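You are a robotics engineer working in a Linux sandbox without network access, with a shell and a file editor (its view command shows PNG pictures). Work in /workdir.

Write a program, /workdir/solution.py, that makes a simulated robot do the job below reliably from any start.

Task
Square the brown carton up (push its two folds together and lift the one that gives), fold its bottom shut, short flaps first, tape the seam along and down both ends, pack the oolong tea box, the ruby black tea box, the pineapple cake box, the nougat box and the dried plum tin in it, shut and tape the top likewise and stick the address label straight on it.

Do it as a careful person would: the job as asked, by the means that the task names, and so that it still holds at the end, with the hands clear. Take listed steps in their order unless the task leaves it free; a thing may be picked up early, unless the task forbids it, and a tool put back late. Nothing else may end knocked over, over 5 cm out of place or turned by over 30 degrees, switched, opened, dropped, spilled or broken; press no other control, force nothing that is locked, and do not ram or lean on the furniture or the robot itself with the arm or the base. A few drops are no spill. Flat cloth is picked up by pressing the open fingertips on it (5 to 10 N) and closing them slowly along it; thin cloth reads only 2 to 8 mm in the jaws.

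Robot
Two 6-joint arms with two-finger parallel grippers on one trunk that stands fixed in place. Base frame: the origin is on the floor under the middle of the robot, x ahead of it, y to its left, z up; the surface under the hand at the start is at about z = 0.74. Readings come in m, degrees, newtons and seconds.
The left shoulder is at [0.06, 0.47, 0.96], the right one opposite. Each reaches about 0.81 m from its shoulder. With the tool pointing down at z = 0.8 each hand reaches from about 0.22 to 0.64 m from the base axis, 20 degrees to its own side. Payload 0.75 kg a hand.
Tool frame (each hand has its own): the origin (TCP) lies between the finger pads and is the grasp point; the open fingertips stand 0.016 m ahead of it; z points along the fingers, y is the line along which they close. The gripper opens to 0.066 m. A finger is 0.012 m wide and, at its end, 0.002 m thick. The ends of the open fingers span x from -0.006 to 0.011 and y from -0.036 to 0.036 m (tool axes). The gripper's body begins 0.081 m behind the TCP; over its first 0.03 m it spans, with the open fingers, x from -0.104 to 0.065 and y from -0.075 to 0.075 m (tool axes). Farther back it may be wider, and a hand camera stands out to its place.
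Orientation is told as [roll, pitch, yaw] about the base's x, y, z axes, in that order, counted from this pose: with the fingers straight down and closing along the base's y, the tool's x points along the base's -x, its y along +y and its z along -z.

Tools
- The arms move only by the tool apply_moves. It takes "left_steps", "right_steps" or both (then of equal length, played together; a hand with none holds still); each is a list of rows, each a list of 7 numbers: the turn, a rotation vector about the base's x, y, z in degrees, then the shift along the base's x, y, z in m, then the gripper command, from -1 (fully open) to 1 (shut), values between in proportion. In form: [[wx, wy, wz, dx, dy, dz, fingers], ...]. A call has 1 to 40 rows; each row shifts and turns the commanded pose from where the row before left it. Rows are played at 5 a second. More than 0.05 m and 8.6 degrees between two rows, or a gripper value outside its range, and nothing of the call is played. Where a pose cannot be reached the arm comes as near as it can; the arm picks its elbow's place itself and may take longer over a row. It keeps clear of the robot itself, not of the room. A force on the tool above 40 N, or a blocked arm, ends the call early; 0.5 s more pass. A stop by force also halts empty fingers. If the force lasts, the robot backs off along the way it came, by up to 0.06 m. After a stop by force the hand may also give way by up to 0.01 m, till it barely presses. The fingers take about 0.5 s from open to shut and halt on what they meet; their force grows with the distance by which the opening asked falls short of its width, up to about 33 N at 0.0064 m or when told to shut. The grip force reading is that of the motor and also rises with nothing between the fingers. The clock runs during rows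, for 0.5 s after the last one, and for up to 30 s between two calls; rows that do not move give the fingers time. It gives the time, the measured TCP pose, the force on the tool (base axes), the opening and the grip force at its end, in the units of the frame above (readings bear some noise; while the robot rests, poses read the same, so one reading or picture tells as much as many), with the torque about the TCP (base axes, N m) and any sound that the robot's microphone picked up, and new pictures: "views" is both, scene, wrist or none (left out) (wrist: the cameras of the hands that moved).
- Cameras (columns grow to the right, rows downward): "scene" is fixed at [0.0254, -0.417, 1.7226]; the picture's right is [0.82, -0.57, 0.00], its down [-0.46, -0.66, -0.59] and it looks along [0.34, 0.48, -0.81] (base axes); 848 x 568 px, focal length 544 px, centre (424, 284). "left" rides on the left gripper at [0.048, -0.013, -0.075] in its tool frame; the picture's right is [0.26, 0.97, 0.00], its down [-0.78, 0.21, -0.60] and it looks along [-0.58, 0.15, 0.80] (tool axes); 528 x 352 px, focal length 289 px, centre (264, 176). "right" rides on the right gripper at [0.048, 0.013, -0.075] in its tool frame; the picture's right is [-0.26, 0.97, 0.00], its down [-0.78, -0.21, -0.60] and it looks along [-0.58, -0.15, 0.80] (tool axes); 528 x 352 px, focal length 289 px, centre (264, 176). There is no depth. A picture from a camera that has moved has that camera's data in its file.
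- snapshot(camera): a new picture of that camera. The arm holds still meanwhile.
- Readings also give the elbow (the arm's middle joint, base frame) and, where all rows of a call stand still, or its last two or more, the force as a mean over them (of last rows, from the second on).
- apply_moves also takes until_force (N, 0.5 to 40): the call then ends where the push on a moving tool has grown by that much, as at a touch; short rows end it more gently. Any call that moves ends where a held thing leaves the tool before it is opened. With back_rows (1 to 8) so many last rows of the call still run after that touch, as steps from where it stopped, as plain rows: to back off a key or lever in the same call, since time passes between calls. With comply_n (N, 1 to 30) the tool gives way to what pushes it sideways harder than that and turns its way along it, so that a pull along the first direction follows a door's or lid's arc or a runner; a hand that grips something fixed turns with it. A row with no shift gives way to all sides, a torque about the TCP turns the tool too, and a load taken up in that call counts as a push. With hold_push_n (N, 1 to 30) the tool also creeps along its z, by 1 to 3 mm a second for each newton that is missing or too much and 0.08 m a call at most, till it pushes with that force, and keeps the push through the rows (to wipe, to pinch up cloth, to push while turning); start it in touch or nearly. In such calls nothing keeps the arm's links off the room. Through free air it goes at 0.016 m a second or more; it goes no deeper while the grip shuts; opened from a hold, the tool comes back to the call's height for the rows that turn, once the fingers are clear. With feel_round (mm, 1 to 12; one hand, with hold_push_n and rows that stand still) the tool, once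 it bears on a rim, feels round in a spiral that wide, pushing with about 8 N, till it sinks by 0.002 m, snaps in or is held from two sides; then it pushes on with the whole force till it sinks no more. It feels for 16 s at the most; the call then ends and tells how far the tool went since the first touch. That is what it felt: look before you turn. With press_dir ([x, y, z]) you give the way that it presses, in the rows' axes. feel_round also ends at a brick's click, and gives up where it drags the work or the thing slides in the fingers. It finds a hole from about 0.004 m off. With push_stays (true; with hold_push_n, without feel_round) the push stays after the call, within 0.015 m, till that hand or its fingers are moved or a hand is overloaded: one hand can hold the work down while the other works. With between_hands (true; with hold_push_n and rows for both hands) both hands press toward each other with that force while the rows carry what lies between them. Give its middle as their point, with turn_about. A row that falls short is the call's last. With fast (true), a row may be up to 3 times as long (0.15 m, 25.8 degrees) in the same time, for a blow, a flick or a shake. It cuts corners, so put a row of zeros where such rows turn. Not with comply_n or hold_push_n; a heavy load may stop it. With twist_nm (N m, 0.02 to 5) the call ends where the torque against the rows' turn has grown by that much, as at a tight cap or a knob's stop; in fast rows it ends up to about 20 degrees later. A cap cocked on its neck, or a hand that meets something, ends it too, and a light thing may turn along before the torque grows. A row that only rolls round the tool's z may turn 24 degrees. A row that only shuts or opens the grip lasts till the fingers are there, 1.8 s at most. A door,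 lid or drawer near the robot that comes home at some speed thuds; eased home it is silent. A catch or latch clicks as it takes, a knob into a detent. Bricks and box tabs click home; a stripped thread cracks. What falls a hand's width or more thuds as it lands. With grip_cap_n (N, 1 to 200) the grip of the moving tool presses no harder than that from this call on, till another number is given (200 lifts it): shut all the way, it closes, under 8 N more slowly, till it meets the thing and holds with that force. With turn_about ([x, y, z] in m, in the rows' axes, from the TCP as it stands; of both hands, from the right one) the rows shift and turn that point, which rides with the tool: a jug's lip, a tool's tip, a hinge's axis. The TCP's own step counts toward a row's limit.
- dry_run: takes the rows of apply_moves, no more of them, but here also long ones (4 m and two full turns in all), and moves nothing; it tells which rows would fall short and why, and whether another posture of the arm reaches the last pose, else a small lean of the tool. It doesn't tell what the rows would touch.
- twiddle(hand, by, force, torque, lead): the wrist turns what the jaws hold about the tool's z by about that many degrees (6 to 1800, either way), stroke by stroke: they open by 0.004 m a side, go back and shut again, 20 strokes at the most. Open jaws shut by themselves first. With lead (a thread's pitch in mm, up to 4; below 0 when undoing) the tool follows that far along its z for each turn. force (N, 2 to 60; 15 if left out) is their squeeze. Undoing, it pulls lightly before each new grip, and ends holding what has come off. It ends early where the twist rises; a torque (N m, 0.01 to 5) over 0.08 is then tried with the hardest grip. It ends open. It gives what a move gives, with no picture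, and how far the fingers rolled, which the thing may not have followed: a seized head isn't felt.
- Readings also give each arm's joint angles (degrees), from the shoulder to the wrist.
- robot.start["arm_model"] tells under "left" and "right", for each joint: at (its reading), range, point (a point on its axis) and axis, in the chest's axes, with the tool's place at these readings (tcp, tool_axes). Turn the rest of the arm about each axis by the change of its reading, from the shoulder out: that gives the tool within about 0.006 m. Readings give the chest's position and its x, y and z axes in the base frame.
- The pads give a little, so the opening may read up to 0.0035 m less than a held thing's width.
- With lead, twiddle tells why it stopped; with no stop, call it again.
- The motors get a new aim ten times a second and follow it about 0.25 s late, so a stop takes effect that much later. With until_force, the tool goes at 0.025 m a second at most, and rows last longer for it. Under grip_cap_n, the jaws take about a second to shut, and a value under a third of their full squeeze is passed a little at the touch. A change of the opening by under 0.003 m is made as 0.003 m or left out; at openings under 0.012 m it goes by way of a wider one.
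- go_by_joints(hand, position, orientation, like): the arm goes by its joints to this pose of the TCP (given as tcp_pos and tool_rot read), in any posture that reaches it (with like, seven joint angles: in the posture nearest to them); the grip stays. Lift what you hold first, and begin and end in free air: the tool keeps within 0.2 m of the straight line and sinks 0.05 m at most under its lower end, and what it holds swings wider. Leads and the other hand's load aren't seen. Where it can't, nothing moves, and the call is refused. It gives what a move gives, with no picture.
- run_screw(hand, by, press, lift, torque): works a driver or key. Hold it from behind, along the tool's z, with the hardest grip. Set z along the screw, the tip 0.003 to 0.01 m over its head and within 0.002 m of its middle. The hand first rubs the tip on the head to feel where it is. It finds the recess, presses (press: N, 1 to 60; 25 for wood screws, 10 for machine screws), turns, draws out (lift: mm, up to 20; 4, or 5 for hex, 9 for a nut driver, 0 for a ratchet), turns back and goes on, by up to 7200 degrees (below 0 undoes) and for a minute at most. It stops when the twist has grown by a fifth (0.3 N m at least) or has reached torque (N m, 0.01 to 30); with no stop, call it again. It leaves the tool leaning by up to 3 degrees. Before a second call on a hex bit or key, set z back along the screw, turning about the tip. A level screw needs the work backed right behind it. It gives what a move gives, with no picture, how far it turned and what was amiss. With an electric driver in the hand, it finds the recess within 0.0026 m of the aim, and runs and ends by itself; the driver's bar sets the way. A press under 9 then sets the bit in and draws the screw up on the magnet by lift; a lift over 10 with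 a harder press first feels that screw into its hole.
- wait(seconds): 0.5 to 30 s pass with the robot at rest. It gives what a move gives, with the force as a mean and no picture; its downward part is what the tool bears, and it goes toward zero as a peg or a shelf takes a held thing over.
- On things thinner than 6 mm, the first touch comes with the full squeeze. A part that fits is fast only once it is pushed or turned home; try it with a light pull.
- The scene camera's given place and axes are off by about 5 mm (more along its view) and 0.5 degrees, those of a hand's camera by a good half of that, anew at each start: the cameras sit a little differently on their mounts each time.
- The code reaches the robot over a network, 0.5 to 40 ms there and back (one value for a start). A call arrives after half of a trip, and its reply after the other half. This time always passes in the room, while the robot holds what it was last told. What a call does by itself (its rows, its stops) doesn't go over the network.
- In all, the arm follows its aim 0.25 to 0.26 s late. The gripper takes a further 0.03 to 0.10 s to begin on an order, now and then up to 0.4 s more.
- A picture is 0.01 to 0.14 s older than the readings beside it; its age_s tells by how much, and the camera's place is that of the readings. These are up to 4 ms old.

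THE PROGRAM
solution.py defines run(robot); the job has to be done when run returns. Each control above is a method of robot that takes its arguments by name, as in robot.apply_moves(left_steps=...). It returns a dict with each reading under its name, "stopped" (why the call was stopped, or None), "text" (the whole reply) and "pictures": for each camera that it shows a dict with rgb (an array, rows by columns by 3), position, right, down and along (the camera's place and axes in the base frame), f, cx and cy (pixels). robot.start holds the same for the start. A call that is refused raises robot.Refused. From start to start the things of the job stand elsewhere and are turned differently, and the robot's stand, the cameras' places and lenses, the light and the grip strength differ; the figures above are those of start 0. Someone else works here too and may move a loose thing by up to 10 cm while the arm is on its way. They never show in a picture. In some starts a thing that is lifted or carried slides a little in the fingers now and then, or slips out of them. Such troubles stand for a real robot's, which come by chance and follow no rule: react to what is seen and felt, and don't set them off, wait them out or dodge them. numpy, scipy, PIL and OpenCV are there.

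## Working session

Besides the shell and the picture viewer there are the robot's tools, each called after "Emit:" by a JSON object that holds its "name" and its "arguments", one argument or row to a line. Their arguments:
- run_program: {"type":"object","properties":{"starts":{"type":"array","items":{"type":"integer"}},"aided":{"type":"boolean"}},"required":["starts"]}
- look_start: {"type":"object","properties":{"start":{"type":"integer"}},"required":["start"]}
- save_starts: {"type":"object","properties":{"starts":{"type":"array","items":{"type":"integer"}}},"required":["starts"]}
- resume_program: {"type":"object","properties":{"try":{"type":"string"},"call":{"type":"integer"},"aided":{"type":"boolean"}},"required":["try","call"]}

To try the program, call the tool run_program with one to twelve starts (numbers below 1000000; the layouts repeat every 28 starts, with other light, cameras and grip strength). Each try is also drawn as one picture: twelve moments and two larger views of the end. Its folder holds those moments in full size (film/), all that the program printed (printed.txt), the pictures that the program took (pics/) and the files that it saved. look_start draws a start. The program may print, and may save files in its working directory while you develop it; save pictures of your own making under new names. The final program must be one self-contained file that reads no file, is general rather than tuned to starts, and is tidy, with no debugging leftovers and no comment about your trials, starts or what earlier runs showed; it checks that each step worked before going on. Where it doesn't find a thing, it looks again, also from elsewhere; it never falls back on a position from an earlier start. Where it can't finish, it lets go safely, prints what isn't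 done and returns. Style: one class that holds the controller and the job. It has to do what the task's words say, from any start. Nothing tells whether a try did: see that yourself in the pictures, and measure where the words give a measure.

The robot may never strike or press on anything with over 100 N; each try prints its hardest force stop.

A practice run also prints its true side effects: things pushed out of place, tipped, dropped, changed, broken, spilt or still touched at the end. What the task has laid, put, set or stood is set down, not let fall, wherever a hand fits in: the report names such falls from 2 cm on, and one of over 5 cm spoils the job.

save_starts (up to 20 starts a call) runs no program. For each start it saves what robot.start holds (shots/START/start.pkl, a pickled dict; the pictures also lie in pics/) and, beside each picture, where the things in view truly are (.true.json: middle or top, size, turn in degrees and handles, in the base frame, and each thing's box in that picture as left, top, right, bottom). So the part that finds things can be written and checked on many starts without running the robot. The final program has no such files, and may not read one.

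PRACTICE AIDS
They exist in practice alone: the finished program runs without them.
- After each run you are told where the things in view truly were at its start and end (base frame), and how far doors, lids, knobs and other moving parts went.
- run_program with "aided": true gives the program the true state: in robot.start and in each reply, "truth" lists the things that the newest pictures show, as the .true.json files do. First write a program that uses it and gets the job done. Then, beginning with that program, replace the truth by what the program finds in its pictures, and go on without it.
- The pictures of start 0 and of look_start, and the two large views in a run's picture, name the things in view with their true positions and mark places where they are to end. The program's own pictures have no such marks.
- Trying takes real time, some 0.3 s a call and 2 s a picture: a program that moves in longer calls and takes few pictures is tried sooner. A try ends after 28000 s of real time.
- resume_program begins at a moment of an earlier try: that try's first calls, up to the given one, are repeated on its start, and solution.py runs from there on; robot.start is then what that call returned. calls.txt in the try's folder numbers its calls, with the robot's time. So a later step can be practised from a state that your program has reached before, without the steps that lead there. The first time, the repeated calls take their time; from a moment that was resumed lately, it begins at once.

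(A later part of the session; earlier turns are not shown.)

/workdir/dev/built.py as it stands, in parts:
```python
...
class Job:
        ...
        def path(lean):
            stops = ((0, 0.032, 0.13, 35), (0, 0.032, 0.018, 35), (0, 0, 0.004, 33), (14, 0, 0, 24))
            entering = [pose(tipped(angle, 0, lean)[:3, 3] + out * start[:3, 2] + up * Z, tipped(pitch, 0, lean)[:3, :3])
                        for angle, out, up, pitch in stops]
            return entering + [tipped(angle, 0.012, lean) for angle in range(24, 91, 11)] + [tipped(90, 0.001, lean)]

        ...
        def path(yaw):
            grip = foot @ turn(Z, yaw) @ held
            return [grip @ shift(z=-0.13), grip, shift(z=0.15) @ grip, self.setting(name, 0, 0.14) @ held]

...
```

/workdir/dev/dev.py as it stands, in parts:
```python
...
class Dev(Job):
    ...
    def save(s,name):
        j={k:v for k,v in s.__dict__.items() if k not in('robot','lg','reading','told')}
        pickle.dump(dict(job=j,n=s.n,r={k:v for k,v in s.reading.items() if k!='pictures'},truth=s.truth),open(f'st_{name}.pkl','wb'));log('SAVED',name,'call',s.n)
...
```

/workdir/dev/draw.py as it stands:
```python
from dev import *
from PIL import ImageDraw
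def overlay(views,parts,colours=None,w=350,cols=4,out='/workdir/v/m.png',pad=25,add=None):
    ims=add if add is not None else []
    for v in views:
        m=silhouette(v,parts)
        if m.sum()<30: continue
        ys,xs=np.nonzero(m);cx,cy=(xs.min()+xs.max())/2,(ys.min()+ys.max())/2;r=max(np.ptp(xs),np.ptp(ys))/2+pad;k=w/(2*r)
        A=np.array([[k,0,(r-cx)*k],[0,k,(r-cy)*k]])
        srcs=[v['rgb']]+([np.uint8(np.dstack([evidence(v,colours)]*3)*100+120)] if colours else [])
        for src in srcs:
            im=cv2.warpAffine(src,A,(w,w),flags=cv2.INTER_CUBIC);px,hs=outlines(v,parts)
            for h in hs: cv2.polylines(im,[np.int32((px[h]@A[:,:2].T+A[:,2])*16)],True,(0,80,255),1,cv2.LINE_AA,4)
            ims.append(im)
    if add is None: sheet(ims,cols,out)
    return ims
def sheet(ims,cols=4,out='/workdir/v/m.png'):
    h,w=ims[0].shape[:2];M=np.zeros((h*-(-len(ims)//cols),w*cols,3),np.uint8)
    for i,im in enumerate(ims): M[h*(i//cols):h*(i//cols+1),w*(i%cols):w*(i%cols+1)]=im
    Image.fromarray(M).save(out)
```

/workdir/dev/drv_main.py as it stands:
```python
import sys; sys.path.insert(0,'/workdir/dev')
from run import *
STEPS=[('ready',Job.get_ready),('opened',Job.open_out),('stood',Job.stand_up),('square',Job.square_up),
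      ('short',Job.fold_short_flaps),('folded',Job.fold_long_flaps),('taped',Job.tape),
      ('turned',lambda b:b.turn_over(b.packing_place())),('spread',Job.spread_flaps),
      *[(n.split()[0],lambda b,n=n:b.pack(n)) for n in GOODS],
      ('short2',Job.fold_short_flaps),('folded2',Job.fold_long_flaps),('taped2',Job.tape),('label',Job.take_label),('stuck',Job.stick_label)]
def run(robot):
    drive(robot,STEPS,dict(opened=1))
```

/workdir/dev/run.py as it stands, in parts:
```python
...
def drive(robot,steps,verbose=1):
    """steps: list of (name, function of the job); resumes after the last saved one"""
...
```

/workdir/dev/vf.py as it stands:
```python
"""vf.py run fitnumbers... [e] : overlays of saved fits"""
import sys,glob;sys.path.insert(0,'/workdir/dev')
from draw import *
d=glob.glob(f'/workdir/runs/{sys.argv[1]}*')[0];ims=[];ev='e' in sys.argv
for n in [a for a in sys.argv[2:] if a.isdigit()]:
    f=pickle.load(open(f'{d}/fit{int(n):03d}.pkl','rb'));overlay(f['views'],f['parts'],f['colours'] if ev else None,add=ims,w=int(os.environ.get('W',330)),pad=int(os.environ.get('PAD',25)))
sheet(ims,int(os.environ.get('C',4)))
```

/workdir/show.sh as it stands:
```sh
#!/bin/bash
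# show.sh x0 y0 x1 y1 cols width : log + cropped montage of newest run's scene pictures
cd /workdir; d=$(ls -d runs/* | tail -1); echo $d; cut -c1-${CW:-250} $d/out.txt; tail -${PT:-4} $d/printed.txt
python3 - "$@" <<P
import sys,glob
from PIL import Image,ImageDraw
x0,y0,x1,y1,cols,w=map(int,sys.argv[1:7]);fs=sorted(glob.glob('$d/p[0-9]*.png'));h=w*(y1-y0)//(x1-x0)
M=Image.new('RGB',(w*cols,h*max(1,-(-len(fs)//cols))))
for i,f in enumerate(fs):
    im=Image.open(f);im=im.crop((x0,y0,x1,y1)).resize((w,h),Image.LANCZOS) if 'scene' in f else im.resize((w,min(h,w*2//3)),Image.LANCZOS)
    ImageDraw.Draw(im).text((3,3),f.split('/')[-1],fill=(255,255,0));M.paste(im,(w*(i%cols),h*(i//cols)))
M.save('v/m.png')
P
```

Emit:
{"name": "run_program", "arguments": {
  "starts": [1,16,2,4,9,24],
  "aided": true
}}

```text
start 1: the program ran to its end; ended at 398 s after 225 calls; force stops 0; side effects: parcel back bottom is still touched; parcel gun is still touched; picture: runs/093_start1/film.png
truly, at the start (base frame, m): brown carton middle [0.423, 0.102, 0.742], turned -90.0 degrees; oolong tea box middle [0.517, 0.412, 0.766], turned -102.0 degrees; brown carton inside top [0.378, 0.103, 0.818], turned -90.0 degrees; ruby black tea box middle [0.498, 0.32, 0.766], turned -102.0 degrees; pineapple cake box middle [0.406, 0.434, 0.764], turned -102.0 degrees; nougat box middle [0.387, 0.342, 0.764], turned -102.0 degrees; dried plum tin middle [0.302, 0.408, 0.766], turned -102.0 degrees; address label middle [0.444, -0.442, 0.815], turned -74.0 degrees; white parts board middle [0.411, 0.385, 0.743], turned -102.0 degrees; brown carton back bottom flap middle [0.333, -0.047, 0.751], turned to 0.0 degrees (shut 90.0, open 0.0); brown carton right bottom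 flap middle [0.337, -0.082, 0.744], turned to -0.0 degrees (shut 90.0, open 0.0); brown carton left bottom flap middle [0.338, 0.138, 0.748], turned to 0.0 degrees (shut 90.0, open 0.0); brown carton back wall middle [0.422, -0.047, 0.751], turned to 178.0 degrees (shut 90.0, open 0.0); brown carton front bottom flap middle [0.334, 0.103, 0.742], turned to 0.0 degrees (shut 90.0, open 0.0); brown carton left wall middle [0.423, 0.138, 0.748], turned to 2.0 degrees (shut 90.0, open 0.0); brown carton right wall middle [0.422, -0.083, 0.744], turned to 2.0 degrees (shut 90.0, open 0.0)
truly, at the end (base frame, m): brown carton middle [0.282, 0.033, 0.866], turned -85.0 degrees; oolong tea box middle [0.517, 0.412, 0.766], turned -102.0 degrees; pineapple cake box middle [0.406, 0.434, 0.764], turned -102.0 degrees; nougat box middle [0.387, 0.342, 0.764], turned -102.0 degrees; dried plum tin middle [0.302, 0.408, 0.766], turned -102.0 degrees; address label middle [0.444, -0.442, 0.815], turned -74.0 degrees; brown carton left bottom flap middle [0.351, 0.11, 0.913], turned to 90.0 degrees (shut 90.0, open 0.0); brown carton back bottom flap middle [0.398, 0.036, 0.916], turned to 90.3 degrees (shut 90.0, open 0.0); brown carton left wall middle [0.35, 0.148, 0.866], turned to 87.4 degrees (shut 90.0, open 0.0); brown carton front bottom flap middle [0.303, 0.035, 0.949], turned to 32.6 degrees (shut 90.0, open 0.0); brown carton back wall middle [0.435, 0.039, 0.865], turned to 92.6 degrees (shut 90.0, open 0.0); red tape gun middle [0.401, -0.232, 1.102], turned 98.0 degrees; brown carton right bottom flap middle [0.367, -0.037, 0.913], turned to 90.0 degrees (shut 90.0, open 0.0); brown carton front top flap middle [0.28, 0.033, 0.778], turned to -2.0 degrees (shut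 90.0, open 0.0); brown carton right wall middle [0.368, -0.075, 0.866], turned to 87.4 degrees (shut 90.0, open 0.0); brown carton right top flap middle [0.367, -0.076, 0.781], turned to -1.1 degrees (shut 90.0, open 0.0)
truly, parts that move: brown carton back bottom flap turns from 90 (shut) to 0 (open) degrees: 0 at the start, -7.2 to 90.3 on the way, 90.3 at the end; brown carton right bottom flap turns from 90 (shut) to 0 (open) degrees: -0 at the start, -13 to 133.2 on the way, 90 at the end; brown carton left bottom flap turns from 90 (shut) to 0 (open) degrees: 0 at the start, -6.8 to 134.5 on the way, 90 at the end; brown carton back wall turns from 90 (shut) to 0 (open) degrees: 178 at the start, 45 to 178 on the way, 92.6 at the end; brown carton front bottom flap turns from 90 (shut) to 0 (open) degrees: 0 at the start, -1.1 to 72.1 on the way, 32.6 at the end; brown carton left wall turns from 90 (shut) to 0 (open) degrees: 2 at the start, 2 to 135 on the way, 87.4 at the end; brown carton right wall turns from 90 (shut) to 0 (open) degrees: 2 at the start, 2 to 135 on the way, 87.4 at the end; brown carton right top flap turns from 90 (shut) to 0 (open) degrees: -0 at the start, -1.2 to -0 on the way, -1.1 at the end

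start 16: the program ran to its end; ended at 161 s after 87 calls; force stops 0; side effects: parcel left bottom is still touched; parcel back bottom is still touched; picture: runs/093_start16/film.png
truly, at the start (base frame, m): brown carton middle [0.42, 0.205, 0.742], turned -90.0 degrees; oolong tea box middle [0.534, 0.521, 0.766], turned -93.0 degrees; brown carton inside top [0.375, 0.205, 0.818], turned -90.0 degrees; ruby black tea box middle [0.53, 0.427, 0.766], turned -93.0 degrees; pineapple cake box middle [0.421, 0.527, 0.764], turned -93.0 degrees; nougat box middle [0.417, 0.433, 0.764], turned -93.0 degrees; dried plum tin middle [0.322, 0.484, 0.766], turned -93.0 degrees; address label middle [0.361, -0.33, 0.815], turned -103.0 degrees; brown carton back bottom flap middle [0.331, 0.055, 0.751], turned to 0.0 degrees (shut 90.0, open 0.0); brown carton back wall middle [0.42, 0.055, 0.751], turned to 178.0 degrees (shut 90.0, open 0.0); brown carton right wall middle [0.42, 0.02, 0.744], turned to 2.0 degrees (shut 90.0, open 0.0); brown carton front bottom flap middle [0.331, 0.205, 0.742], turned to 0.0 degrees (shut 90.0, open 0.0); red tape gun middle [0.423, -0.159, 0.769], turned 2.0 degrees; brown carton back top flap middle [0.509, 0.055, 0.751], turned to 0.0 degrees (shut 90.0, open 0.0); brown carton left bottom flap middle [0.335, 0.24, 0.748], turned to 0.0 degrees (shut 90.0, open 0.0); brown carton left wall middle [0.42, 0.24, 0.748], turned to 2.0 degrees (shut 90.0, open 0.0)
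truly, at the end (base frame, m): brown carton middle [0.342, 0.148, 0.858], turned -91.0 degrees; oolong tea box middle [0.534, 0.521, 0.766], turned -93.0 degrees; brown carton inside top [0.404, 0.147, 0.921], turned -91.0 degrees; ruby black tea box middle [0.53, 0.427, 0.766], turned -93.0 degrees; pineapple cake box middle [0.421, 0.527, 0.764], turned -93.0 degrees; nougat box middle [0.417, 0.433, 0.764], turned -93.0 degrees; dried plum tin middle [0.322, 0.484, 0.766], turned -93.0 degrees; address label middle [0.361, -0.33, 0.815], turned -103.0 degrees; brown carton back bottom flap middle [0.389, 0.011, 0.962], turned to -13.7 degrees (shut 90.0, open 0.0); brown carton right bottom flap middle [0.347, -0.031, 0.948], turned to 0.1 degrees (shut 90.0, open 0.0); brown carton front bottom flap middle [0.318, 0.148, 0.943], turned to 0.3 degrees (shut 90.0, open 0.0); brown carton back wall middle [0.403, 0.01, 0.875], turned to 155.9 degrees (shut 90.0, open 0.0); brown carton left bottom flap middle [0.356, 0.192, 0.949], turned to -6.0 degrees (shut 90.0, open 0.0); brown carton right wall middle [0.37, -0.032, 0.866], turned to 24.1 degrees (shut 90.0, open 0.0); brown carton left wall middle [0.375, 0.19, 0.866], turned to 24.1 degrees (shut 90.0, open 0.0); brown carton back top flap middle [0.426, 0.01, 0.79], turned to 0.0 degrees (shut 90.0, open 0.0)
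truly, parts that move: brown carton back bottom flap turns from 90 (shut) to 0 (open) degrees: 0 at the start, -13.7 to 0 on the way, -13.7 at the end; brown carton back wall turns from 90 (shut) to 0 (open) degrees: 178 at the start, 74.7 to 178 on the way, 155.9 at the end; brown carton right wall turns from 90 (shut) to 0 (open) degrees: 2 at the start, 2 to 105.3 on the way, 24.1 at the end; brown carton front bottom flap turns from 90 (shut) to 0 (open) degrees: 0 at the start, 0 to 0.3 on the way, 0.3 at the end; brown carton back top flap turns from 90 (shut) to 0 (open) degrees: 0 at the start, 0 to 0 on the way, 0 at the end; brown carton left bottom flap turns from 90 (shut) to 0 (open) degrees: 0 at the start, -6 to 0 on the way, -6 at the end; brown carton left wall turns from 90 (shut) to 0 (open) degrees: 2 at the start, 2 to 105.3 on the way, 24.1 at the end; brown carton left top flap turns from 90 (shut) to 0 (open) degrees: 0 at the start, 0 to 0 on the way, 0 at the end

start 2: the program ran to its end; ended at 556 s after 298 calls; force stops 0; side effects: parcel gun is still touched; picture: runs/093_start2/film.png
truly, at the start (base frame, m): brown carton middle [0.47, 0.155, 0.742], turned -90.0 degrees; oolong tea box middle [0.55, 0.479, 0.766], turned -91.0 degrees; brown carton inside top [0.425, 0.155, 0.818], turned -90.0 degrees; ruby black tea box middle [0.548, 0.385, 0.766], turned -91.0 degrees; pineapple cake box middle [0.437, 0.481, 0.764], turned -91.0 degrees; nougat box middle [0.435, 0.387, 0.764], turned -91.0 degrees; dried plum tin middle [0.339, 0.435, 0.766], turned -91.0 degrees; address label middle [0.437, -0.394, 0.815], turned -74.0 degrees; brown carton back bottom flap middle [0.381, 0.005, 0.751],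 turned to 0.0 degrees (shut 90.0, open 0.0); brown carton front bottom flap middle [0.381, 0.155, 0.742], turned to 0.0 degrees (shut 90.0, open 0.0); brown carton left bottom flap middle [0.385, 0.19, 0.748], turned to 0.0 degrees (shut 90.0, open 0.0); brown carton back wall middle [0.47, 0.005, 0.751], turned to 178.0 degrees (shut 90.0, open 0.0); brown carton right wall middle [0.47, -0.03, 0.744], turned to 2.0 degrees (shut 90.0, open 0.0); brown carton left wall middle [0.47, 0.19, 0.748], turned to 2.0 degrees (shut 90.0, open 0.0); brown carton back top flap middle [0.559, 0.005, 0.751], turned to 0.0 degrees (shut 90.0, open 0.0); white parts board middle [0.451, 0.433, 0.743], turned -91.0 degrees
truly, at the end (base frame, m): brown carton middle [0.292, 0.019, 0.866], turned -93.0 degrees; oolong tea box middle [0.55, 0.479, 0.766], turned -91.0 degrees; brown carton inside top [0.368, 0.016, 0.911], turned -93.0 degrees; ruby black tea box middle [0.548, 0.385, 0.766], turned -91.0 degrees; pineapple cake box middle [0.437, 0.481, 0.764], turned -91.0 degrees; nougat box middle [0.435, 0.387, 0.764], turned -91.0 degrees; dried plum tin middle [0.339, 0.435, 0.766], turned -91.0 degrees; address label middle [0.437, -0.394, 0.815], turned -74.0 degrees; red tape gun middle [0.364, -0.246, 1.138], turned 99.0 degrees; brown carton left bottom flap middle [0.373, 0.091, 0.913], turned to 90.0 degrees (shut 90.0, open 0.0); brown carton left wall middle [0.374, 0.13, 0.866], turned to 91.7 degrees (shut 90.0, open 0.0); brown carton front bottom flap middle [0.33, 0.017, 0.917], turned to 90.3 degrees (shut 90.0, open 0.0); brown carton back bottom flap middle [0.407, 0.019, 0.917], turned to 90.1 degrees (shut 90.0, open 0.0); brown carton left top flap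 middle [0.374, 0.13, 0.782], turned to -0.2 degrees (shut 90.0, open 0.0); brown carton back wall middle [0.445, 0.017, 0.866], turned to 88.3 degrees (shut 90.0, open 0.0); brown carton right bottom flap middle [0.364, -0.056, 0.913], turned to 90.0 degrees (shut 90.0, open 0.0)
truly, parts that move: brown carton back bottom flap turns from 90 (shut) to 0 (open) degrees: 0 at the start, -7.8 to 90.3 on the way, 90.1 at the end; brown carton front bottom flap turns from 90 (shut) to 0 (open) degrees: 0 at the start, -2.1 to 90.3 on the way, 90.3 at the end; brown carton left bottom flap turns from 90 (shut) to 0 (open) degrees: 0 at the start, -15.3 to 134.3 on the way, 90 at the end; brown carton back wall turns from 90 (shut) to 0 (open) degrees: 178 at the start, 45 to 178 on the way, 88.3 at the end; brown carton right wall turns from 90 (shut) to 0 (open) degrees: 2 at the start, 2 to 135 on the way, 91.7 at the end; brown carton left wall turns from 90 (shut) to 0 (open) degrees: 2 at the start, 2 to 135 on the way, 91.7 at the end; brown carton back top flap turns from 90 (shut) to 0 (open) degrees: 0 at the start, -0.3 to 1.1 on the way, 1.1 at the end; brown carton left top flap turns from 90 (shut) to 0 (open) degrees: 0 at the start, -0.3 to 0 on the way, -0.2 at the end

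start 4: the program ran to its end; ended at 99 s after 47 calls; force stops 0; side effects: none; picture: runs/093_start4/film.png
truly, at the start (base frame, m): brown carton middle [0.47, 0.005, 0.742], turned -90.0 degrees; oolong tea box middle [0.558, 0.325, 0.766], turned -77.0 degrees; brown carton inside top [0.425, 0.005, 0.818], turned -90.0 degrees; ruby black tea box middle [0.578, 0.233, 0.766], turned -77.0 degrees; pineapple cake box middle [0.447, 0.3, 0.764], turned -77.0 degrees; nougat box middle [0.468, 0.208, 0.764], turned -77.0 degrees; dried plum tin middle [0.363, 0.233, 0.766], turned -77.0 degrees; address label middle [0.474, -0.527, 0.815], turned -101.0 degrees; brown carton back bottom flap middle [0.381, -0.145, 0.751], turned to 0.0 degrees (shut 90.0, open 0.0); white parts board middle [0.472, 0.258, 0.743], turned -77.0 degrees; brown carton back wall middle [0.47, -0.145, 0.751], turned to 178.0 degrees (shut 90.0, open 0.0); brown carton front bottom flap middle [0.381, 0.005, 0.742], turned to 0.0 degrees (shut 90.0, open 0.0); brown carton left bottom flap middle [0.385, 0.04, 0.748], turned to 0.0 degrees (shut 90.0, open 0.0); brown carton left wall middle [0.47, 0.04, 0.748], turned to 2.0 degrees (shut 90.0, open 0.0); brown carton back top flap middle [0.559, -0.145, 0.751], turned to 0.0 degrees (shut 90.0, open 0.0); brown carton left top flap middle [0.555, 0.04, 0.748], turned to 0.0 degrees (shut 90.0, open 0.0)
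truly, at the end (base frame, m): brown carton middle [0.47, 0.005, 0.742], turned -90.0 degrees; oolong tea box middle [0.558, 0.325, 0.766], turned -77.0 degrees; ruby black tea box middle [0.578, 0.233, 0.766], turned -77.0 degrees; pineapple cake box middle [0.447, 0.3, 0.764], turned -77.0 degrees; nougat box middle [0.468, 0.208, 0.764], turned -77.0 degrees; dried plum tin middle [0.363, 0.233, 0.766], turned -77.0 degrees; address label middle [0.474, -0.527, 0.815], turned -101.0 degrees; red tape gun middle [0.473, -0.355, 0.769], turned 6.0 degrees; brown carton left wall middle [0.47, 0.04, 0.748], turned to 2.0 degrees (shut 90.0, open 0.0); brown carton right wall middle [0.47, -0.18, 0.744], turned to 2.0 degrees (shut 90.0, open 0.0); brown carton left bottom flap middle [0.385, 0.04, 0.748], turned to 0.0 degrees (shut 90.0, open 0.0); white parts board middle [0.472, 0.258, 0.743], turned -77.0 degrees; brown carton back wall middle [0.47, -0.145, 0.751], turned to 178.0 degrees (shut 90.0, open 0.0); brown carton left top flap middle [0.555, 0.04, 0.748], turned to 0.0 degrees (shut 90.0, open 0.0); brown carton front bottom flap middle [0.381, 0.005, 0.742], turned to 0.0 degrees (shut 90.0, open 0.0); brown carton back bottom flap middle [0.381, -0.145, 0.751], turned to 0.0 degrees (shut 90.0, open 0.0)
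truly, parts that move: brown carton back bottom flap turns from 90 (shut) to 0 (open) degrees: 0 at the start, 0 to 0 on the way, 0 at the end; brown carton back wall turns from 90 (shut) to 0 (open) degrees: 178 at the start, 178 to 178 on the way, 178 at the end; brown carton front bottom flap turns from 90 (shut) to 0 (open) degrees: 0 at the start, 0 to 0 on the way, 0 at the end; brown carton left bottom flap turns from 90 (shut) to 0 (open) degrees: 0 at the start, 0 to 0 on the way, 0 at the end; brown carton left wall turns from 90 (shut) to 0 (open) degrees: 2 at the start, 2 to 2 on the way, 2 at the end; brown carton back top flap turns from 90 (shut) to 0 (open) degrees: 0 at the start, 0 to 0 on the way, 0 at the end; brown carton left top flap turns from 90 (shut) to 0 (open) degrees: 0 at the start, 0 to 0 on the way, 0 at the end; brown carton right bottom flap turns from 90 (shut) to 0 (open) degrees: -0 at the start, -0 to -0 on the way, -0 at the end

start 9: the program ran to its end; ended at 332 s after 182 calls; force stops 0; side effects: parcel back bottom is still touched; parcel gun is still touched; picture: runs/093_start9/film.png
truly, at the start (base frame, m): brown carton middle [0.52, 0.155, 0.742], turned -90.0 degrees; oolong tea box middle [0.586, 0.482, 0.766], turned -75.0 degrees; brown carton inside top [0.475, 0.155, 0.818], turned -90.0 degrees; ruby black tea box middle [0.61, 0.392, 0.766], turned -75.0 degrees; pineapple cake box middle [0.477, 0.454, 0.764], turned -75.0 degrees; nougat box middle [0.501, 0.363, 0.764], turned -75.0 degrees; dried plum tin middle [0.395, 0.384, 0.766], turned -75.0 degrees; address label middle [0.525, -0.394, 0.815], turned -80.0 degrees; brown carton back bottom flap middle [0.431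, 0.005, 0.751], turned to 0.0 degrees (shut 90.0, open 0.0); brown carton right bottom flap middle [0.435, -0.03, 0.744], turned to -0.0 degrees (shut 90.0, open 0.0); brown carton back wall middle [0.52, 0.005, 0.751], turned to 178.0 degrees (shut 90.0, open 0.0); brown carton right wall middle [0.52, -0.03, 0.744], turned to 2.0 degrees (shut 90.0, open 0.0); brown carton front bottom flap middle [0.431, 0.155, 0.742], turned to 0.0 degrees (shut 90.0, open 0.0); brown carton left bottom flap middle [0.435, 0.19, 0.748], turned to 0.0 degrees (shut 90.0, open 0.0); brown carton back top flap middle [0.609, 0.005, 0.751], turned to 0.0 degrees (shut 90.0, open 0.0); brown carton left wall middle [0.52, 0.19, 0.748], turned to 2.0 degrees (shut 90.0, open 0.0)
truly, at the end (base frame, m): brown carton middle [0.327, 0.012, 0.866], turned -81.0 degrees; oolong tea box middle [0.586, 0.482, 0.766], turned -75.0 degrees; brown carton inside top [0.403, 0.024, 0.911], turned -81.0 degrees; ruby black tea box middle [0.61, 0.392, 0.766], turned -75.0 degrees; pineapple cake box middle [0.477, 0.454, 0.764], turned -75.0 degrees; nougat box middle [0.501, 0.363, 0.764], turned -75.0 degrees; dried plum tin middle [0.395, 0.384, 0.766], turned -75.0 degrees; address label middle [0.525, -0.394, 0.815], turned -80.0 degrees; brown carton left bottom flap middle [0.392, 0.098, 0.914], turned to 88.6 degrees (shut 90.0, open 0.0); brown carton back bottom flap middle [0.444, 0.033, 0.931], turned to 68.4 degrees (shut 90.0, open 0.0); brown carton left wall middle [0.386, 0.135, 0.866], turned to 90.7 degrees (shut 90.0, open 0.0); brown carton front bottom flap middle [0.348, 0.015, 0.949], turned to 32.5 degrees (shut 90.0, open 0.0); brown carton back wall middle [0.479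, 0.038, 0.866], turned to 89.3 degrees (shut 90.0, open 0.0); red tape gun middle [0.448, -0.243, 1.119], turned 93.0 degrees; brown carton right bottom flap middle [0.414, -0.048, 0.914], turned to 88.0 degrees (shut 90.0, open 0.0); brown carton left top flap middle [0.385, 0.136, 0.781], turned to -0.2 degrees (shut 90.0, open 0.0)
truly, parts that move: brown carton back bottom flap turns from 90 (shut) to 0 (open) degrees: 0 at the start, -7.7 to 76.5 on the way, 68.4 at the end; brown carton right bottom flap turns from 90 (shut) to 0 (open) degrees: -0 at the start, -11.8 to 133.3 on the way, 88 at the end; brown carton back wall turns from 90 (shut) to 0 (open) degrees: 178 at the start, 45 to 178 on the way, 89.3 at the end; brown carton right wall turns from 90 (shut) to 0 (open) degrees: 2 at the start, 2 to 135 on the way, 90.9 at the end; brown carton front bottom flap turns from 90 (shut) to 0 (open) degrees: 0 at the start, -1.3 to 71.7 on the way, 32.5 at the end; brown carton left bottom flap turns from 90 (shut) to 0 (open) degrees: 0 at the start, -16.6 to 134.1 on the way, 88.6 at the end; brown carton back top flap turns from 90 (shut) to 0 (open) degrees: 0 at the start, -0.5 to 5.2 on the way, 5.2 at the end; brown carton left wall turns from 90 (shut) to 0 (open) degrees: 2 at the start, 2 to 135 on the way, 90.7 at the end

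start 24: the program ran to its end; ended at 249 s after 133 calls; force stops 0; side effects: parcel back bottom is still touched; picture: runs/093_start24/film.png
truly, at the start (base frame, m): brown carton middle [0.42, 0.155, 0.742], turned -90.0 degrees; oolong tea box middle [0.528, 0.486, 0.766], turned -89.0 degrees; brown carton inside top [0.375, 0.155, 0.818], turned -90.0 degrees; ruby black tea box middle [0.53, 0.392, 0.766], turned -89.0 degrees; pineapple cake box middle [0.415, 0.483, 0.764], turned -89.0 degrees; nougat box middle [0.417, 0.389, 0.764], turned -89.0 degrees; dried plum tin middle [0.319, 0.434, 0.766], turned -89.0 degrees; address label middle [0.355, -0.392, 0.815], turned -76.0 degrees; brown carton back bottom flap middle [0.331, 0.005, 0.751], turned to 0.0 degrees (shut 90.0, open 0.0); brown carton back wall middle [0.42, 0.005, 0.751], turned to 178.0 degrees (shut 90.0, open 0.0); white parts board middle [0.431, 0.437, 0.743], turned -89.0 degrees; brown carton front bottom flap middle [0.331, 0.155, 0.742], turned to 0.0 degrees (shut 90.0, open 0.0); brown carton left bottom flap middle [0.335, 0.19, 0.748], turned to 0.0 degrees (shut 90.0, open 0.0); brown carton left wall middle [0.42, 0.19, 0.748], turned to 2.0 degrees (shut 90.0, open 0.0); brown carton back top flap middle [0.509, 0.005, 0.751], turned to 0.0 degrees (shut 90.0, open 0.0); brown carton front top flap middle [0.509, 0.155, 0.742], turned to 0.0 degrees (shut 90.0, open 0.0)
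truly, at the end (base frame, m): brown carton middle [0.306, 0.004, 0.866], turned -80.0 degrees; oolong tea box middle [0.528, 0.486, 0.766], turned -89.0 degrees; brown carton inside top [0.382, 0.017, 0.911], turned -80.0 degrees; ruby black tea box middle [0.53, 0.392, 0.766], turned -89.0 degrees; pineapple cake box middle [0.415, 0.483, 0.764], turned -89.0 degrees; nougat box middle [0.417, 0.389, 0.764], turned -89.0 degrees; dried plum tin middle [0.319, 0.434, 0.766], turned -89.0 degrees; address label middle [0.355, -0.392, 0.815], turned -76.0 degrees; brown carton left bottom flap middle [0.37, 0.092, 0.914], turned to 89.0 degrees (shut 90.0, open 0.0); brown carton back bottom flap middle [0.421, 0.028, 0.929], turned to 72.1 degrees (shut 90.0, open 0.0); brown carton left wall middle [0.362, 0.129, 0.866], turned to 91.4 degrees (shut 90.0, open 0.0); brown carton front bottom flap middle [0.331, 0.009, 0.946], turned to 41.2 degrees (shut 90.0, open 0.0); brown carton back wall middle [0.457, 0.034, 0.866], turned to 88.6 degrees (shut 90.0, open 0.0); brown carton right bottom flap middle [0.393, -0.054, 0.914], turned to 88.1 degrees (shut 90.0, open 0.0); brown carton left top flap middle [0.362, 0.13, 0.781], turned to -0.3 degrees (shut 90.0, open 0.0); brown carton back top flap middle [0.454, 0.034, 0.778], turned to 4.0 degrees (shut 90.0, open 0.0)
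truly, parts that move: brown carton back bottom flap turns from 90 (shut) to 0 (open) degrees: 0 at the start, -7.4 to 73.5 on the way, 72.1 at the end; brown carton back wall turns from 90 (shut) to 0 (open) degrees: 178 at the start, 45 to 178 on the way, 88.6 at the end; brown carton front bottom flap turns from 90 (shut) to 0 (open) degrees: 0 at the start, -0.6 to 71.5 on the way, 41.2 at the end; brown carton left bottom flap turns from 90 (shut) to 0 (open) degrees: 0 at the start, -1.5 to 134.6 on the way, 89 at the end; brown carton left wall turns from 90 (shut) to 0 (open) degrees: 2 at the start, 2 to 135 on the way, 91.4 at the end; brown carton back top flap turns from 90 (shut) to 0 (open) degrees: 0 at the start, 0 to 4 on the way, 4 at the end; brown carton front top flap turns from 90 (shut) to 0 (open) degrees: 0 at the start, 0 to 1.5 on the way, 1.4 at the end; brown carton left top flap turns from 90 (shut) to 0 (open) degrees: 0 at the start, -0.3 to 0 on the way, -0.3 at the end
```

```bash
cd /workdir; for s in 1 16 2 4 9 24; do echo == $s; grep -v "open_out\|heard\|sound" runs/093_start$s/out.txt | cut -c1-200 | tail -12; done
```

```text
== 1
SAVED short call 149
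   fit12 card n2 (364,29,8,92,89,87,79,91) q0.75 sd(0,1,0,1,11,4,2,4)
       carton(286,11,866,-81,90) Kbf=74 Ktf=7 fbf=41 lbf=89 rbf=88 
SAVED folded call 171
   fit13 scarlet n2 (342,-292,10,1) q0.75 sd(1,1,0,2)
       carton(288,12,866,-81,90) Kbf=90 rbf=90 
   fit14 scarlet n2 (342,-292,10,1) q0.89 sd(1,0,0,1)
   fit15 red n3 (-30,-1,-2,-5) q0.30 sd(1,0,1,1)
   in hand (108,-37,198)
       GUN (7,-207,969) phi=45 bank=-1 skew=2 | b=-30 p=-0.8 in(121,-36,213)
FAILED taped Trouble('the tape does not take on the seam') line [1230, 1155]
       carton(282,33,866,-85,90) Kw=93 fbf=33 ftf=-2 lw=87 rw=87 GUN (15,-208,967) phi=44 bank=0 skew=-4 | b=-29 p=-0.4 in(120,-35,214)
== 16
       carton(420,205,742,-90,0) 
   fit6 card n3 (431,200,0,35) q0.74 sd(0,0,0,0)
       carton(430,199,742,-90,0) Kw=146 lw=34 rw=34 
SAVED opened call 71
   fit7 card n2 (367,98,7,42,3,4,2,4) q0.26 sd(1,3,2,4,3,9,2,4)
       carton(341,148,858,-91,75) Kbf=-14 Kw=156 lbf=-6 lw=24 rw=24 
   fit8 card n2 (368,113,9,32,-5,16,1,-27) q0.25 sd(1,4,1,2,3,3,2,3)
   fit9 card n4 (370,96,6,41,-2,7,22,5) q0.24 sd(1,1,1,1,2,2,2,3)
   fit10 card n4 (387,102,0,41,-19,24,30,-27) q0.29 sd(1,1,1,1,1,2,1,2)
   fit11 card n5 (382,97,0,46,-10,17,30,8) q0.33 sd(1,1,0,1,1,2,1,2)
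   fit12 card n5 (386,101,0,42,-16,23,30,-28) q0.29 sd(1,1,1,1,1,2,1,1)
FAILED stood Trouble('the carton is not to be seen') line [955, 845, 800]
== 2
   fit19 card n2 (372,24,-2,92,92,95,91,90) q0.75 sd(0,1,0,1,6,6,4,6)
       carton(292,26,866,-93,90) GUN (18,-204,1000) phi=44 bank=-0 skew=-2 | b=-23 p=-2.8 in(100,-44,224)
   taped [1.   0.85 0.  ]
   fit20 red n3 (-16,-4,-43,-3) q0.28 sd(1,0,1,1)
       GUN (-6,-218,1002) phi=44 bank=-1 skew=1 | b=-23 p=-2.5 in(101,-43,224)
   in hand (70,-50,255)
       GUN (-6,-218,1002) phi=44 bank=-1 skew=1 | b=-23 p=-2.5 in(101,-43,224)
   fit21 card n2 (371,18,-3,92,92,95,92,90) q0.69 sd(0,1,0,1,6,6,5,6)
       carton(292,19,866,-93,90) GUN (-12,-190,1007) phi=42 bank=-5 skew=-8 | b=-23 p=-1.4 in(102,-38,226)
   taped [1.   0.85 0.  ]
FAILED taped Trouble('the tape does not cover the seam and both ends') line [1243]
       GUN (-12,-190,1007) phi=42 bank=-5 skew=-8 | b=-23 p=-1.4 in(102,-38,226)
== 4
   fit1 card n21 (467,5,0) q0.78 sd(0,0,0)
   fit2 table n21 (257) q0.17 sd(0)
   fit3 scarlet n21 (388,-378,6,5) q0.89 sd(1,1,1,1)
SAVED ready call 34
   fit4 card n3 (466,6,0,3) q0.80 sd(0,0,0,0)
       carton(470,5,742,-90,0) Kw=178 lw=2 
[41] 96s approach l:(447,131,797) e(2,1,8) r(-1,-1,0) F(1,-1,2) w0 r:(444,-276,805) e(-1,-2,10) r(1,-1,0) F(1,1,2) w0 
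   fit5 card n3 (498,8,-1,4) q0.24 sd(37,1,1,1)
       rw=2 
   fit6 card n3 (550,1,-4,1) q0.16 sd(9,1,1,1)
FAILED opened Trouble('the carton is not to be seen') line [894, 809, 835, 800]
== 9
SAVED short call 108
   fit9 card n2 (397,30,9,91,93,90,83,82) q0.78 sd(0,1,0,1,11,12,8,4)
       carton(326,11,866,-81,90) Kbf=65 Ktf=5 Kw=89 fbf=41 lbf=88 lw=91 rbf=88 
SAVED folded call 130
   fit10 scarlet n2 (453,-236,5,1) q0.72 sd(1,1,0,2)
   fit11 scarlet n2 (452,-235,5,1) q0.82 sd(1,0,0,1)
       rw=91 
   fit12 red n3 (-27,-1,-21,-4) q0.39 sd(0,0,0,0)
   in hand (107,-38,220)
       GUN (20,-212,964) phi=47 bank=2 skew=2 | b=-26 p=-0.6 in(105,-38,220)
FAILED taped Trouble('the tape does not take on the seam') line [1230, 1155]
       Kbf=68 fbf=32 GUN (13,-204,985) phi=44 bank=3 skew=3 | b=-23 p=-0.6 in(91,-39,225)
== 24
SAVED opened call 71
   fit8 card n2 (330,17,-1,47,2,2,-2,-1) q0.81 sd(1,1,0,0,1,1,1,1)
       carton(273,65,868,-92,91) Kw=132 lw=48 rw=48 
SAVED stood call 84
   fit9 card n3 (388,32,2,88,-2,-4,2,1) q0.65 sd(1,1,0,1,1,1,1,1)
       carton(308,34,866,-89,90) Kw=90 lw=90 rw=90 
SAVED square call 100
       carton(306,26,866,-87,90) Kw=92 lbf=111 lw=88 rbf=105 rw=88 
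SAVED short call 111
   fit10 card n2 (382,24,11,91,89,90,72,90) q0.73 sd(0,1,0,1,4,12,2,4)
       carton(306,4,866,-80,90) Kbf=72 Ktf=4 Kw=89 fbf=41 lbf=89 lw=91 rbf=88 
FAILED folded Trouble('the flaps did not fold shut') line [1068]
```

```bash
cd /workdir && for s in 1 9; do echo == $s; grep -v "open_out\|heard\|sound" runs/093_start$s/out.txt | cut -c1-200 | head -40; done; ls runs/093_start24 runs/093_start24/film | head -60
```

```text
== 1
   fit1 card n21 (425,102,0) q0.80 sd(0,0,0)
   fit2 table n21 (213) q0.17 sd(0)
   fit3 scarlet n21 (342,-292,10,0) q0.89 sd(0,0,0,0)
SAVED ready call 34
   fit4 card n3 (425,103,0,2) q0.80 sd(0,0,0,0)
       Kw=178 lw=2 rw=2 
[41] 96s approach l:(404,228,795) e(0,1,5) r(0,-1,0) F(2,-1,2) w0 r:(399,-178,806) e(-4,-1,14) r(1,-1,0) F(1,0,2) w0 
   fit5 card n3 (424,101,0,2) q0.65 sd(1,0,0,0)
       carton(423,102,742,-90,0) 
   fit6 card n3 (445,85,-5,45) q0.74 sd(0,1,0,0)
       carton(442,87,742,-95,0) Kw=135 lw=45 rw=45 
SAVED opened call 71
   fit7 card n2 (342,29,0,46,1,8,-1,-3) q0.78 sd(1,1,0,1,1,1,1,1)
       carton(283,77,867,-89,90) 
SAVED stood call 83
   fit8 card n3 (374,49,1,84,1,7,0,-7) q0.68 sd(1,1,0,1,1,1,1,1)
       carton(295,44,866,-89,90) Kw=92 lw=88 rw=88 
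   fit9 card n3 (384,40,1,95,2,8,0,-7) q0.70 sd(1,1,0,1,1,1,1,1)
       carton(304,26,866,-89,90) Kw=85 lw=95 rw=95 
   fit10 card n3 (383,43,0,86,2,9,0,-8) q0.74 sd(0,1,0,1,1,1,1,1)
       carton(304,36,866,-89,90) Kw=90 lw=90 rw=90 
   fit11 card n3 (374,40,1,87,1,8,1,-7) q0.71 sd(0,1,0,1,1,1,1,1)
       carton(295,31,866,-88,90) 
SAVED square call 138
       carton(295,35,866,-88,90) Ktf=3 lbf=110 rbf=105 
SAVED short call 149
   fit12 card n2 (364,29,8,92,89,87,79,91) q0.75 sd(0,1,0,1,11,4,2,4)
       carton(286,11,866,-81,90) Kbf=74 Ktf=7 fbf=41 lbf=89 rbf=88 
SAVED folded call 171
   fit13 scarlet n2 (342,-292,10,1) q0.75 sd(1,1,0,2)
       carton(288,12,866,-81,90) Kbf=90 rbf=90 
   fit14 scarlet n2 (342,-292,10,1) q0.89 sd(1,0,0,1)
   fit15 red n3 (-30,-1,-2,-5) q0.30 sd(1,0,1,1)
   in hand (108,-37,198)
       GUN (7,-207,969) phi=45 bank=-1 skew=2 | b=-30 p=-0.8 in(121,-36,213)
FAILED taped Trouble('the tape does not take on the seam') line [1230, 1155]
       carton(282,33,866,-85,90) Kw=93 fbf=33 ftf=-2 lw=87 rw=87 GUN (15,-208,967) phi=44 bank=0 skew=-4 | b=-29 p=-0.4 in(120,-35,214)
== 9
   fit1 card n21 (514,157,0) q0.78 sd(0,0,0)
   fit2 table n21 (306) q0.20 sd(0)
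   fit3 scarlet n21 (452,-236,5,1) q0.87 sd(0,0,0,0)
SAVED ready call 34
   fit4 card n3 (515,158,0,2) q0.81 sd(0,0,0,0)
       Kw=178 lw=2 rw=2 
[41] 95s approach l:(490,282,794) e(-3,1,5) r(-1,-1,0) F(1,-1,2) w0 r:(493,-121,805) e(-2,1,14) r(1,-1,0) F(1,2,3) w0 
   fit5 card n3 (516,159,0,2) q0.80 sd(1,0,0,0)
       carton(520,155,742,-90,0) 
   fit6 card n3 (537,140,-5,45) q0.69 sd(0,1,0,0)
       carton(542,138,742,-95,0) Kw=135 lw=45 rw=45 
SAVED opened call 71
   fit7 card n2 (437,24,-1,48,2,4,0,0) q0.80 sd(1,1,0,1,3,2,1,12)
       carton(383,69,869,-90,91) Kw=133 lw=47 rw=47 
SAVED stood call 82
   fit8 card n3 (407,45,0,90,-2,4,2,-5) q0.77 sd(1,1,0,1,1,1,1,1)
       carton(333,37,866,-90,90) Kw=90 lbf=-5 lw=90 rw=90 
SAVED square call 98
       carton(334,38,866,-87,90) Kw=92 lbf=107 lw=88 rbf=102 rw=88 
SAVED short call 108
   fit9 card n2 (397,30,9,91,93,90,83,82) q0.78 sd(0,1,0,1,11,12,8,4)
       carton(326,11,866,-81,90) Kbf=65 Ktf=5 Kw=89 fbf=41 lbf=88 lw=91 rbf=88 
SAVED folded call 130
   fit10 scarlet n2 (453,-236,5,1) q0.72 sd(1,1,0,2)
   fit11 scarlet n2 (452,-235,5,1) q0.82 sd(1,0,0,1)
       rw=91 
   fit12 red n3 (-27,-1,-21,-4) q0.39 sd(0,0,0,0)
   in hand (107,-38,220)
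       GUN (20,-212,964) phi=47 bank=2 skew=2 | b=-26 p=-0.6 in(105,-38,220)
FAILED taped Trouble('the tape does not take on the seam') line [1230, 1155]
       Kbf=68 fbf=32 GUN (13,-204,985) phi=44 bank=3 skew=3 | b=-23 p=-0.6 in(91,-39,225)
runs/093_start24:
calls.txt
film
film.png
fit001.pkl
fit002.pkl
fit003.pkl
fit004.pkl
fit005.pkl
fit006.pkl
fit007.pkl
fit008.pkl
fit009.pkl
fit010.pkl
log.txt
out.txt
p01__scene.pkl
p01__scene.png
pics
printed.txt
solution.py
st_opened.pkl
st_ready.pkl
st_short.pkl
st_square.pkl
st_stood.pkl

runs/093_start24/film:
00_0s.png
01_25s.png
02_54s.png
03_73s.png
04_91s.png
05_105s.png
06_129s.png
07_149s.png
08_177s.png
09_192s.png
10_239s.png
11_249s.png
```

```bash
cd /workdir && W=420 C=3 python3 dev/vf.py 093_start24 10 && cp v/m.png v/a.png; W=420 C=3 python3 dev/vf.py 093_start4 5; cp v/m.png v/b.png; python3 -c "
from PIL import Image
a,b=Image.open('/workdir/v/a.png'),Image.open('/workdir/v/b.png');M=Image.new('RGB',(1260,840));M.paste(a,(0,0));M.paste(b,(0,420));M.save('/workdir/v/m.png')"
```

```text
(no output)
```

View /workdir/v/m.png

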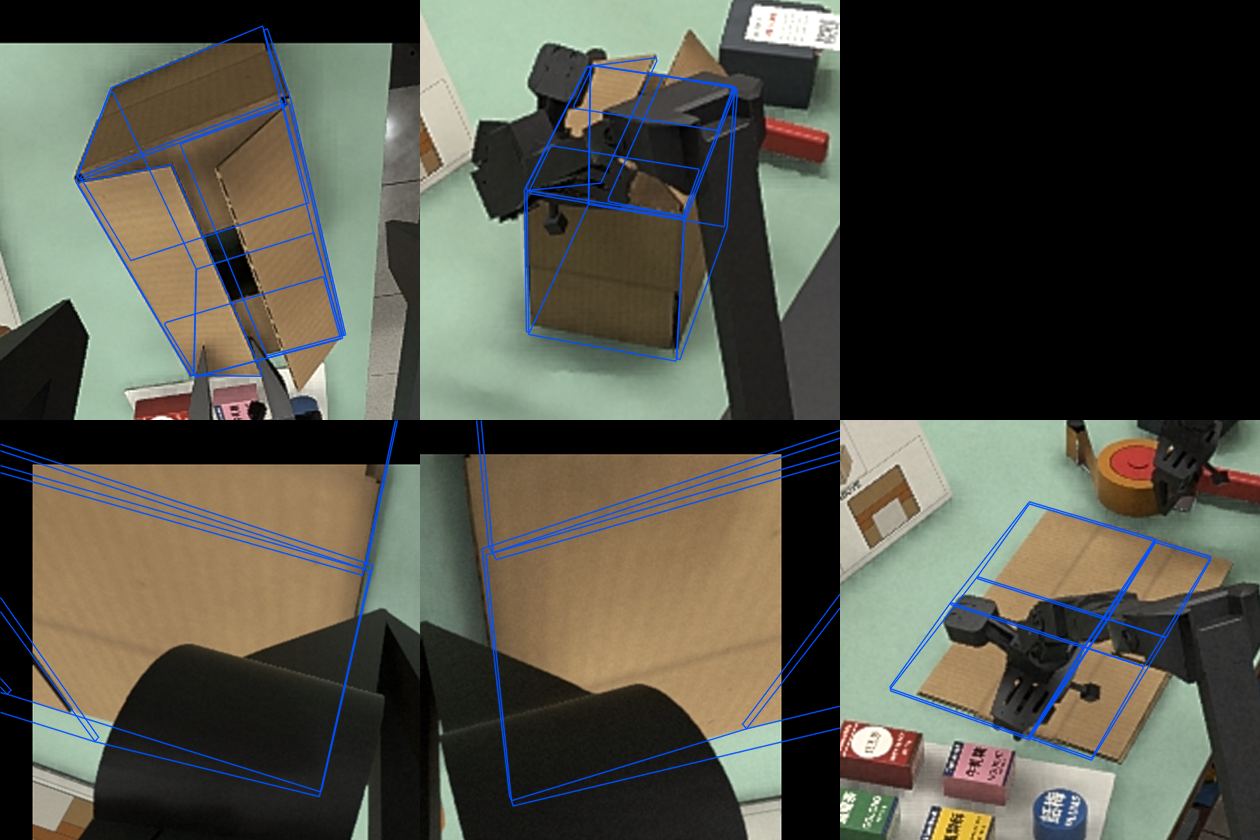

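```bash
cd /workdir && cat > solution.py <<'P'
import sys; sys.path.insert(0,'/workdir/dev')
from run import *
import drv_main
def run(robot):
    drive(robot,drv_main.STEPS[:6],dict(folded=3))
P
```

```text
(no output)
```

Emit:
{"name": "resume_program", "arguments": {
  "try": "093_start9",
  "call": 108,
  "aided": true
}}

```text
start 9: the program ran to its end; ended at 249 s after 33 calls; force stops 0; side effects: parcel back bottom is still touched; picture: runs/094_start9/film.png
truly, at the start (base frame, m): brown carton middle [0.52, 0.155, 0.742], turned -90.0 degrees; oolong tea box middle [0.586, 0.482, 0.766], turned -75.0 degrees; brown carton inside top [0.475, 0.155, 0.818], turned -90.0 degrees; ruby black tea box middle [0.61, 0.392, 0.766], turned -75.0 degrees; pineapple cake box middle [0.477, 0.454, 0.764], turned -75.0 degrees; nougat box middle [0.501, 0.363, 0.764], turned -75.0 degrees; dried plum tin middle [0.395, 0.384, 0.766], turned -75.0 degrees; address label middle [0.525, -0.394, 0.815], turned -80.0 degrees; brown carton back bottom flap middle [0.431, 0.005, 0.751], turned to 0.0 degrees (shut 90.0, open 0.0); brown carton right bottom flap middle [0.435, -0.03, 0.744], turned to -0.0 degrees (shut 90.0, open 0.0); brown carton back wall middle [0.52, 0.005, 0.751], turned to 178.0 degrees (shut 90.0, open 0.0); brown carton right wall middle [0.52, -0.03, 0.744], turned to 2.0 degrees (shut 90.0, open 0.0); brown carton front bottom flap middle [0.431, 0.155, 0.742], turned to 0.0 degrees (shut 90.0, open 0.0); brown carton left bottom flap middle [0.435, 0.19, 0.748], turned to 0.0 degrees (shut 90.0, open 0.0); brown carton back top flap middle [0.609, 0.005, 0.751], turned to 0.0 degrees (shut 90.0, open 0.0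); brown carton left wall middle [0.52, 0.19, 0.748], turned to 2.0 degrees (shut 90.0, open 0.0)
truly, at the end (base frame, m): brown carton middle [0.326, 0.012, 0.866], turned -81.0 degrees; oolong tea box middle [0.586, 0.482, 0.766], turned -75.0 degrees; brown carton inside top [0.401, 0.024, 0.911], turned -81.0 degrees; ruby black tea box middle [0.61, 0.392, 0.766], turned -75.0 degrees; pineapple cake box middle [0.477, 0.454, 0.764], turned -75.0 degrees; nougat box middle [0.501, 0.363, 0.764], turned -75.0 degrees; dried plum tin middle [0.395, 0.384, 0.766], turned -75.0 degrees; address label middle [0.525, -0.394, 0.815], turned -80.0 degrees; brown carton left bottom flap middle [0.39, 0.098, 0.914], turned to 88.5 degrees (shut 90.0, open 0.0); brown carton back bottom flap middle [0.443, 0.033, 0.933], turned to 65.5 degrees (shut 90.0, open 0.0); brown carton left wall middle [0.383, 0.136, 0.866], turned to 90.9 degrees (shut 90.0, open 0.0); brown carton front bottom flap middle [0.35, 0.016, 0.946], turned to 41.2 degrees (shut 90.0, open 0.0); brown carton back wall middle [0.477, 0.039, 0.866], turned to 89.1 degrees (shut 90.0, open 0.0); brown carton right bottom flap middle [0.412, -0.047, 0.915], turned to 87.7 degrees (shut 90.0, open 0.0); brown carton left top flap middle [0.383, 0.136, 0.781], turned to -0.2 degrees (shut 90.0, open 0.0); brown carton right wall middle [0.419, -0.085, 0.866], turned to 90.9 degrees (shut 90.0, open 0.0)
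truly, parts that move: brown carton back bottom flap turns from 90 (shut) to 0 (open) degrees: 0 at the start, -7.8 to 76.2 on the way, 65.5 at the end; brown carton right bottom flap turns from 90 (shut) to 0 (open) degrees: -0 at the start, -11 to 133.3 on the way, 87.7 at the end; brown carton back wall turns from 90 (shut) to 0 (open) degrees: 178 at the start, 45 to 178 on the way, 89.1 at the end; brown carton right wall turns from 90 (shut) to 0 (open) degrees: 2 at the start, 2 to 135 on the way, 90.9 at the end; brown carton front bottom flap turns from 90 (shut) to 0 (open) degrees: 0 at the start, -1.4 to 71.8 on the way, 41.2 at the end; brown carton left bottom flap turns from 90 (shut) to 0 (open) degrees: 0 at the start, -16.5 to 133.8 on the way, 88.5 at the end; brown carton back top flap turns from 90 (shut) to 0 (open) degrees: 0 at the start, -0.5 to 5 on the way, 5 at the end; brown carton left wall turns from 90 (shut) to 0 (open) degrees: 2 at the start, 2 to 135 on the way, 90.9 at the end
```

```bash
cd /workdir; ./show.sh 250 100 650 400 4 330
```

```text
runs/094_start9
[110] 202s bend_flap r:(328,-49,971) e(-2,2,-1) r(-1,1,2) F(-4,-3,1) w45 
       carton(335,38,866,-87,90) Kw=92 lbf=107 lw=88 rbf=102 rw=88 
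[113] 206s bend_flap r:(361,-48,961) e(-2,3,2) r(1,0,2) F(-5,-2,4) w2 
       carton(331,38,866,-89,90) fbf=34 
[115] 210s fold_long_flaps l:(456,195,1020) e(0,0,-1) r(0,0,0) F(4,-3,0) w66 
       Kw=90 lbf=86 lw=90 rbf=84 rw=90 
[117] 212s fold_long_flaps r:(384,-50,933) e(-1,2,6) r(2,-2,0) F(-4,-3,8) w3 
       carton(335,38,868,-90,90) fbf=72 lbf=88 rbf=89 
[120] 218s bend_flap l:(482,141,972) e(0,-1,0) r(0,0,0) F(-4,2,0) w45 
[123] 224s bend_flap l:(431,143,930) e(3,2,5) r(-1,1,1) F(1,3,6) w2 
       Kbf=76 
[125] 226s fold_long_flaps l:(450,143,960) e(2,1,0) r(0,0,0) F(2,-3,-2) w2 
       Kbf=39 
[128] 235s fold_long_flaps l:(506,117,978) e(-1,-1,1) r(0,0,0) F(-6,2,1) w40 
[130] 239s fold_long_flaps l:(417,122,957) e(10,4,13) r(-2,-1,2) F(8,4,13) w40 
       carton(330,40,866,-89,90) Kbf=60 
[133] 242s fold_long_flaps r:(382,-120,925) e(-3,1,-3) r(0,1,1) F(4,2,-3) w8 
       carton(317,9,866,-81,90) Kbf=58 Kw=88 fbf=41 lw=92 rw=92 
[135] 244s fold_long_flaps 
       carton(325,12,866,-81,90) Kbf=65 
   fit1 card n2 (396,30,9,91,93,90,88,82) q0.72 sd(0,1,0,1,11,12,11,4)
SAVED folded call 141
```

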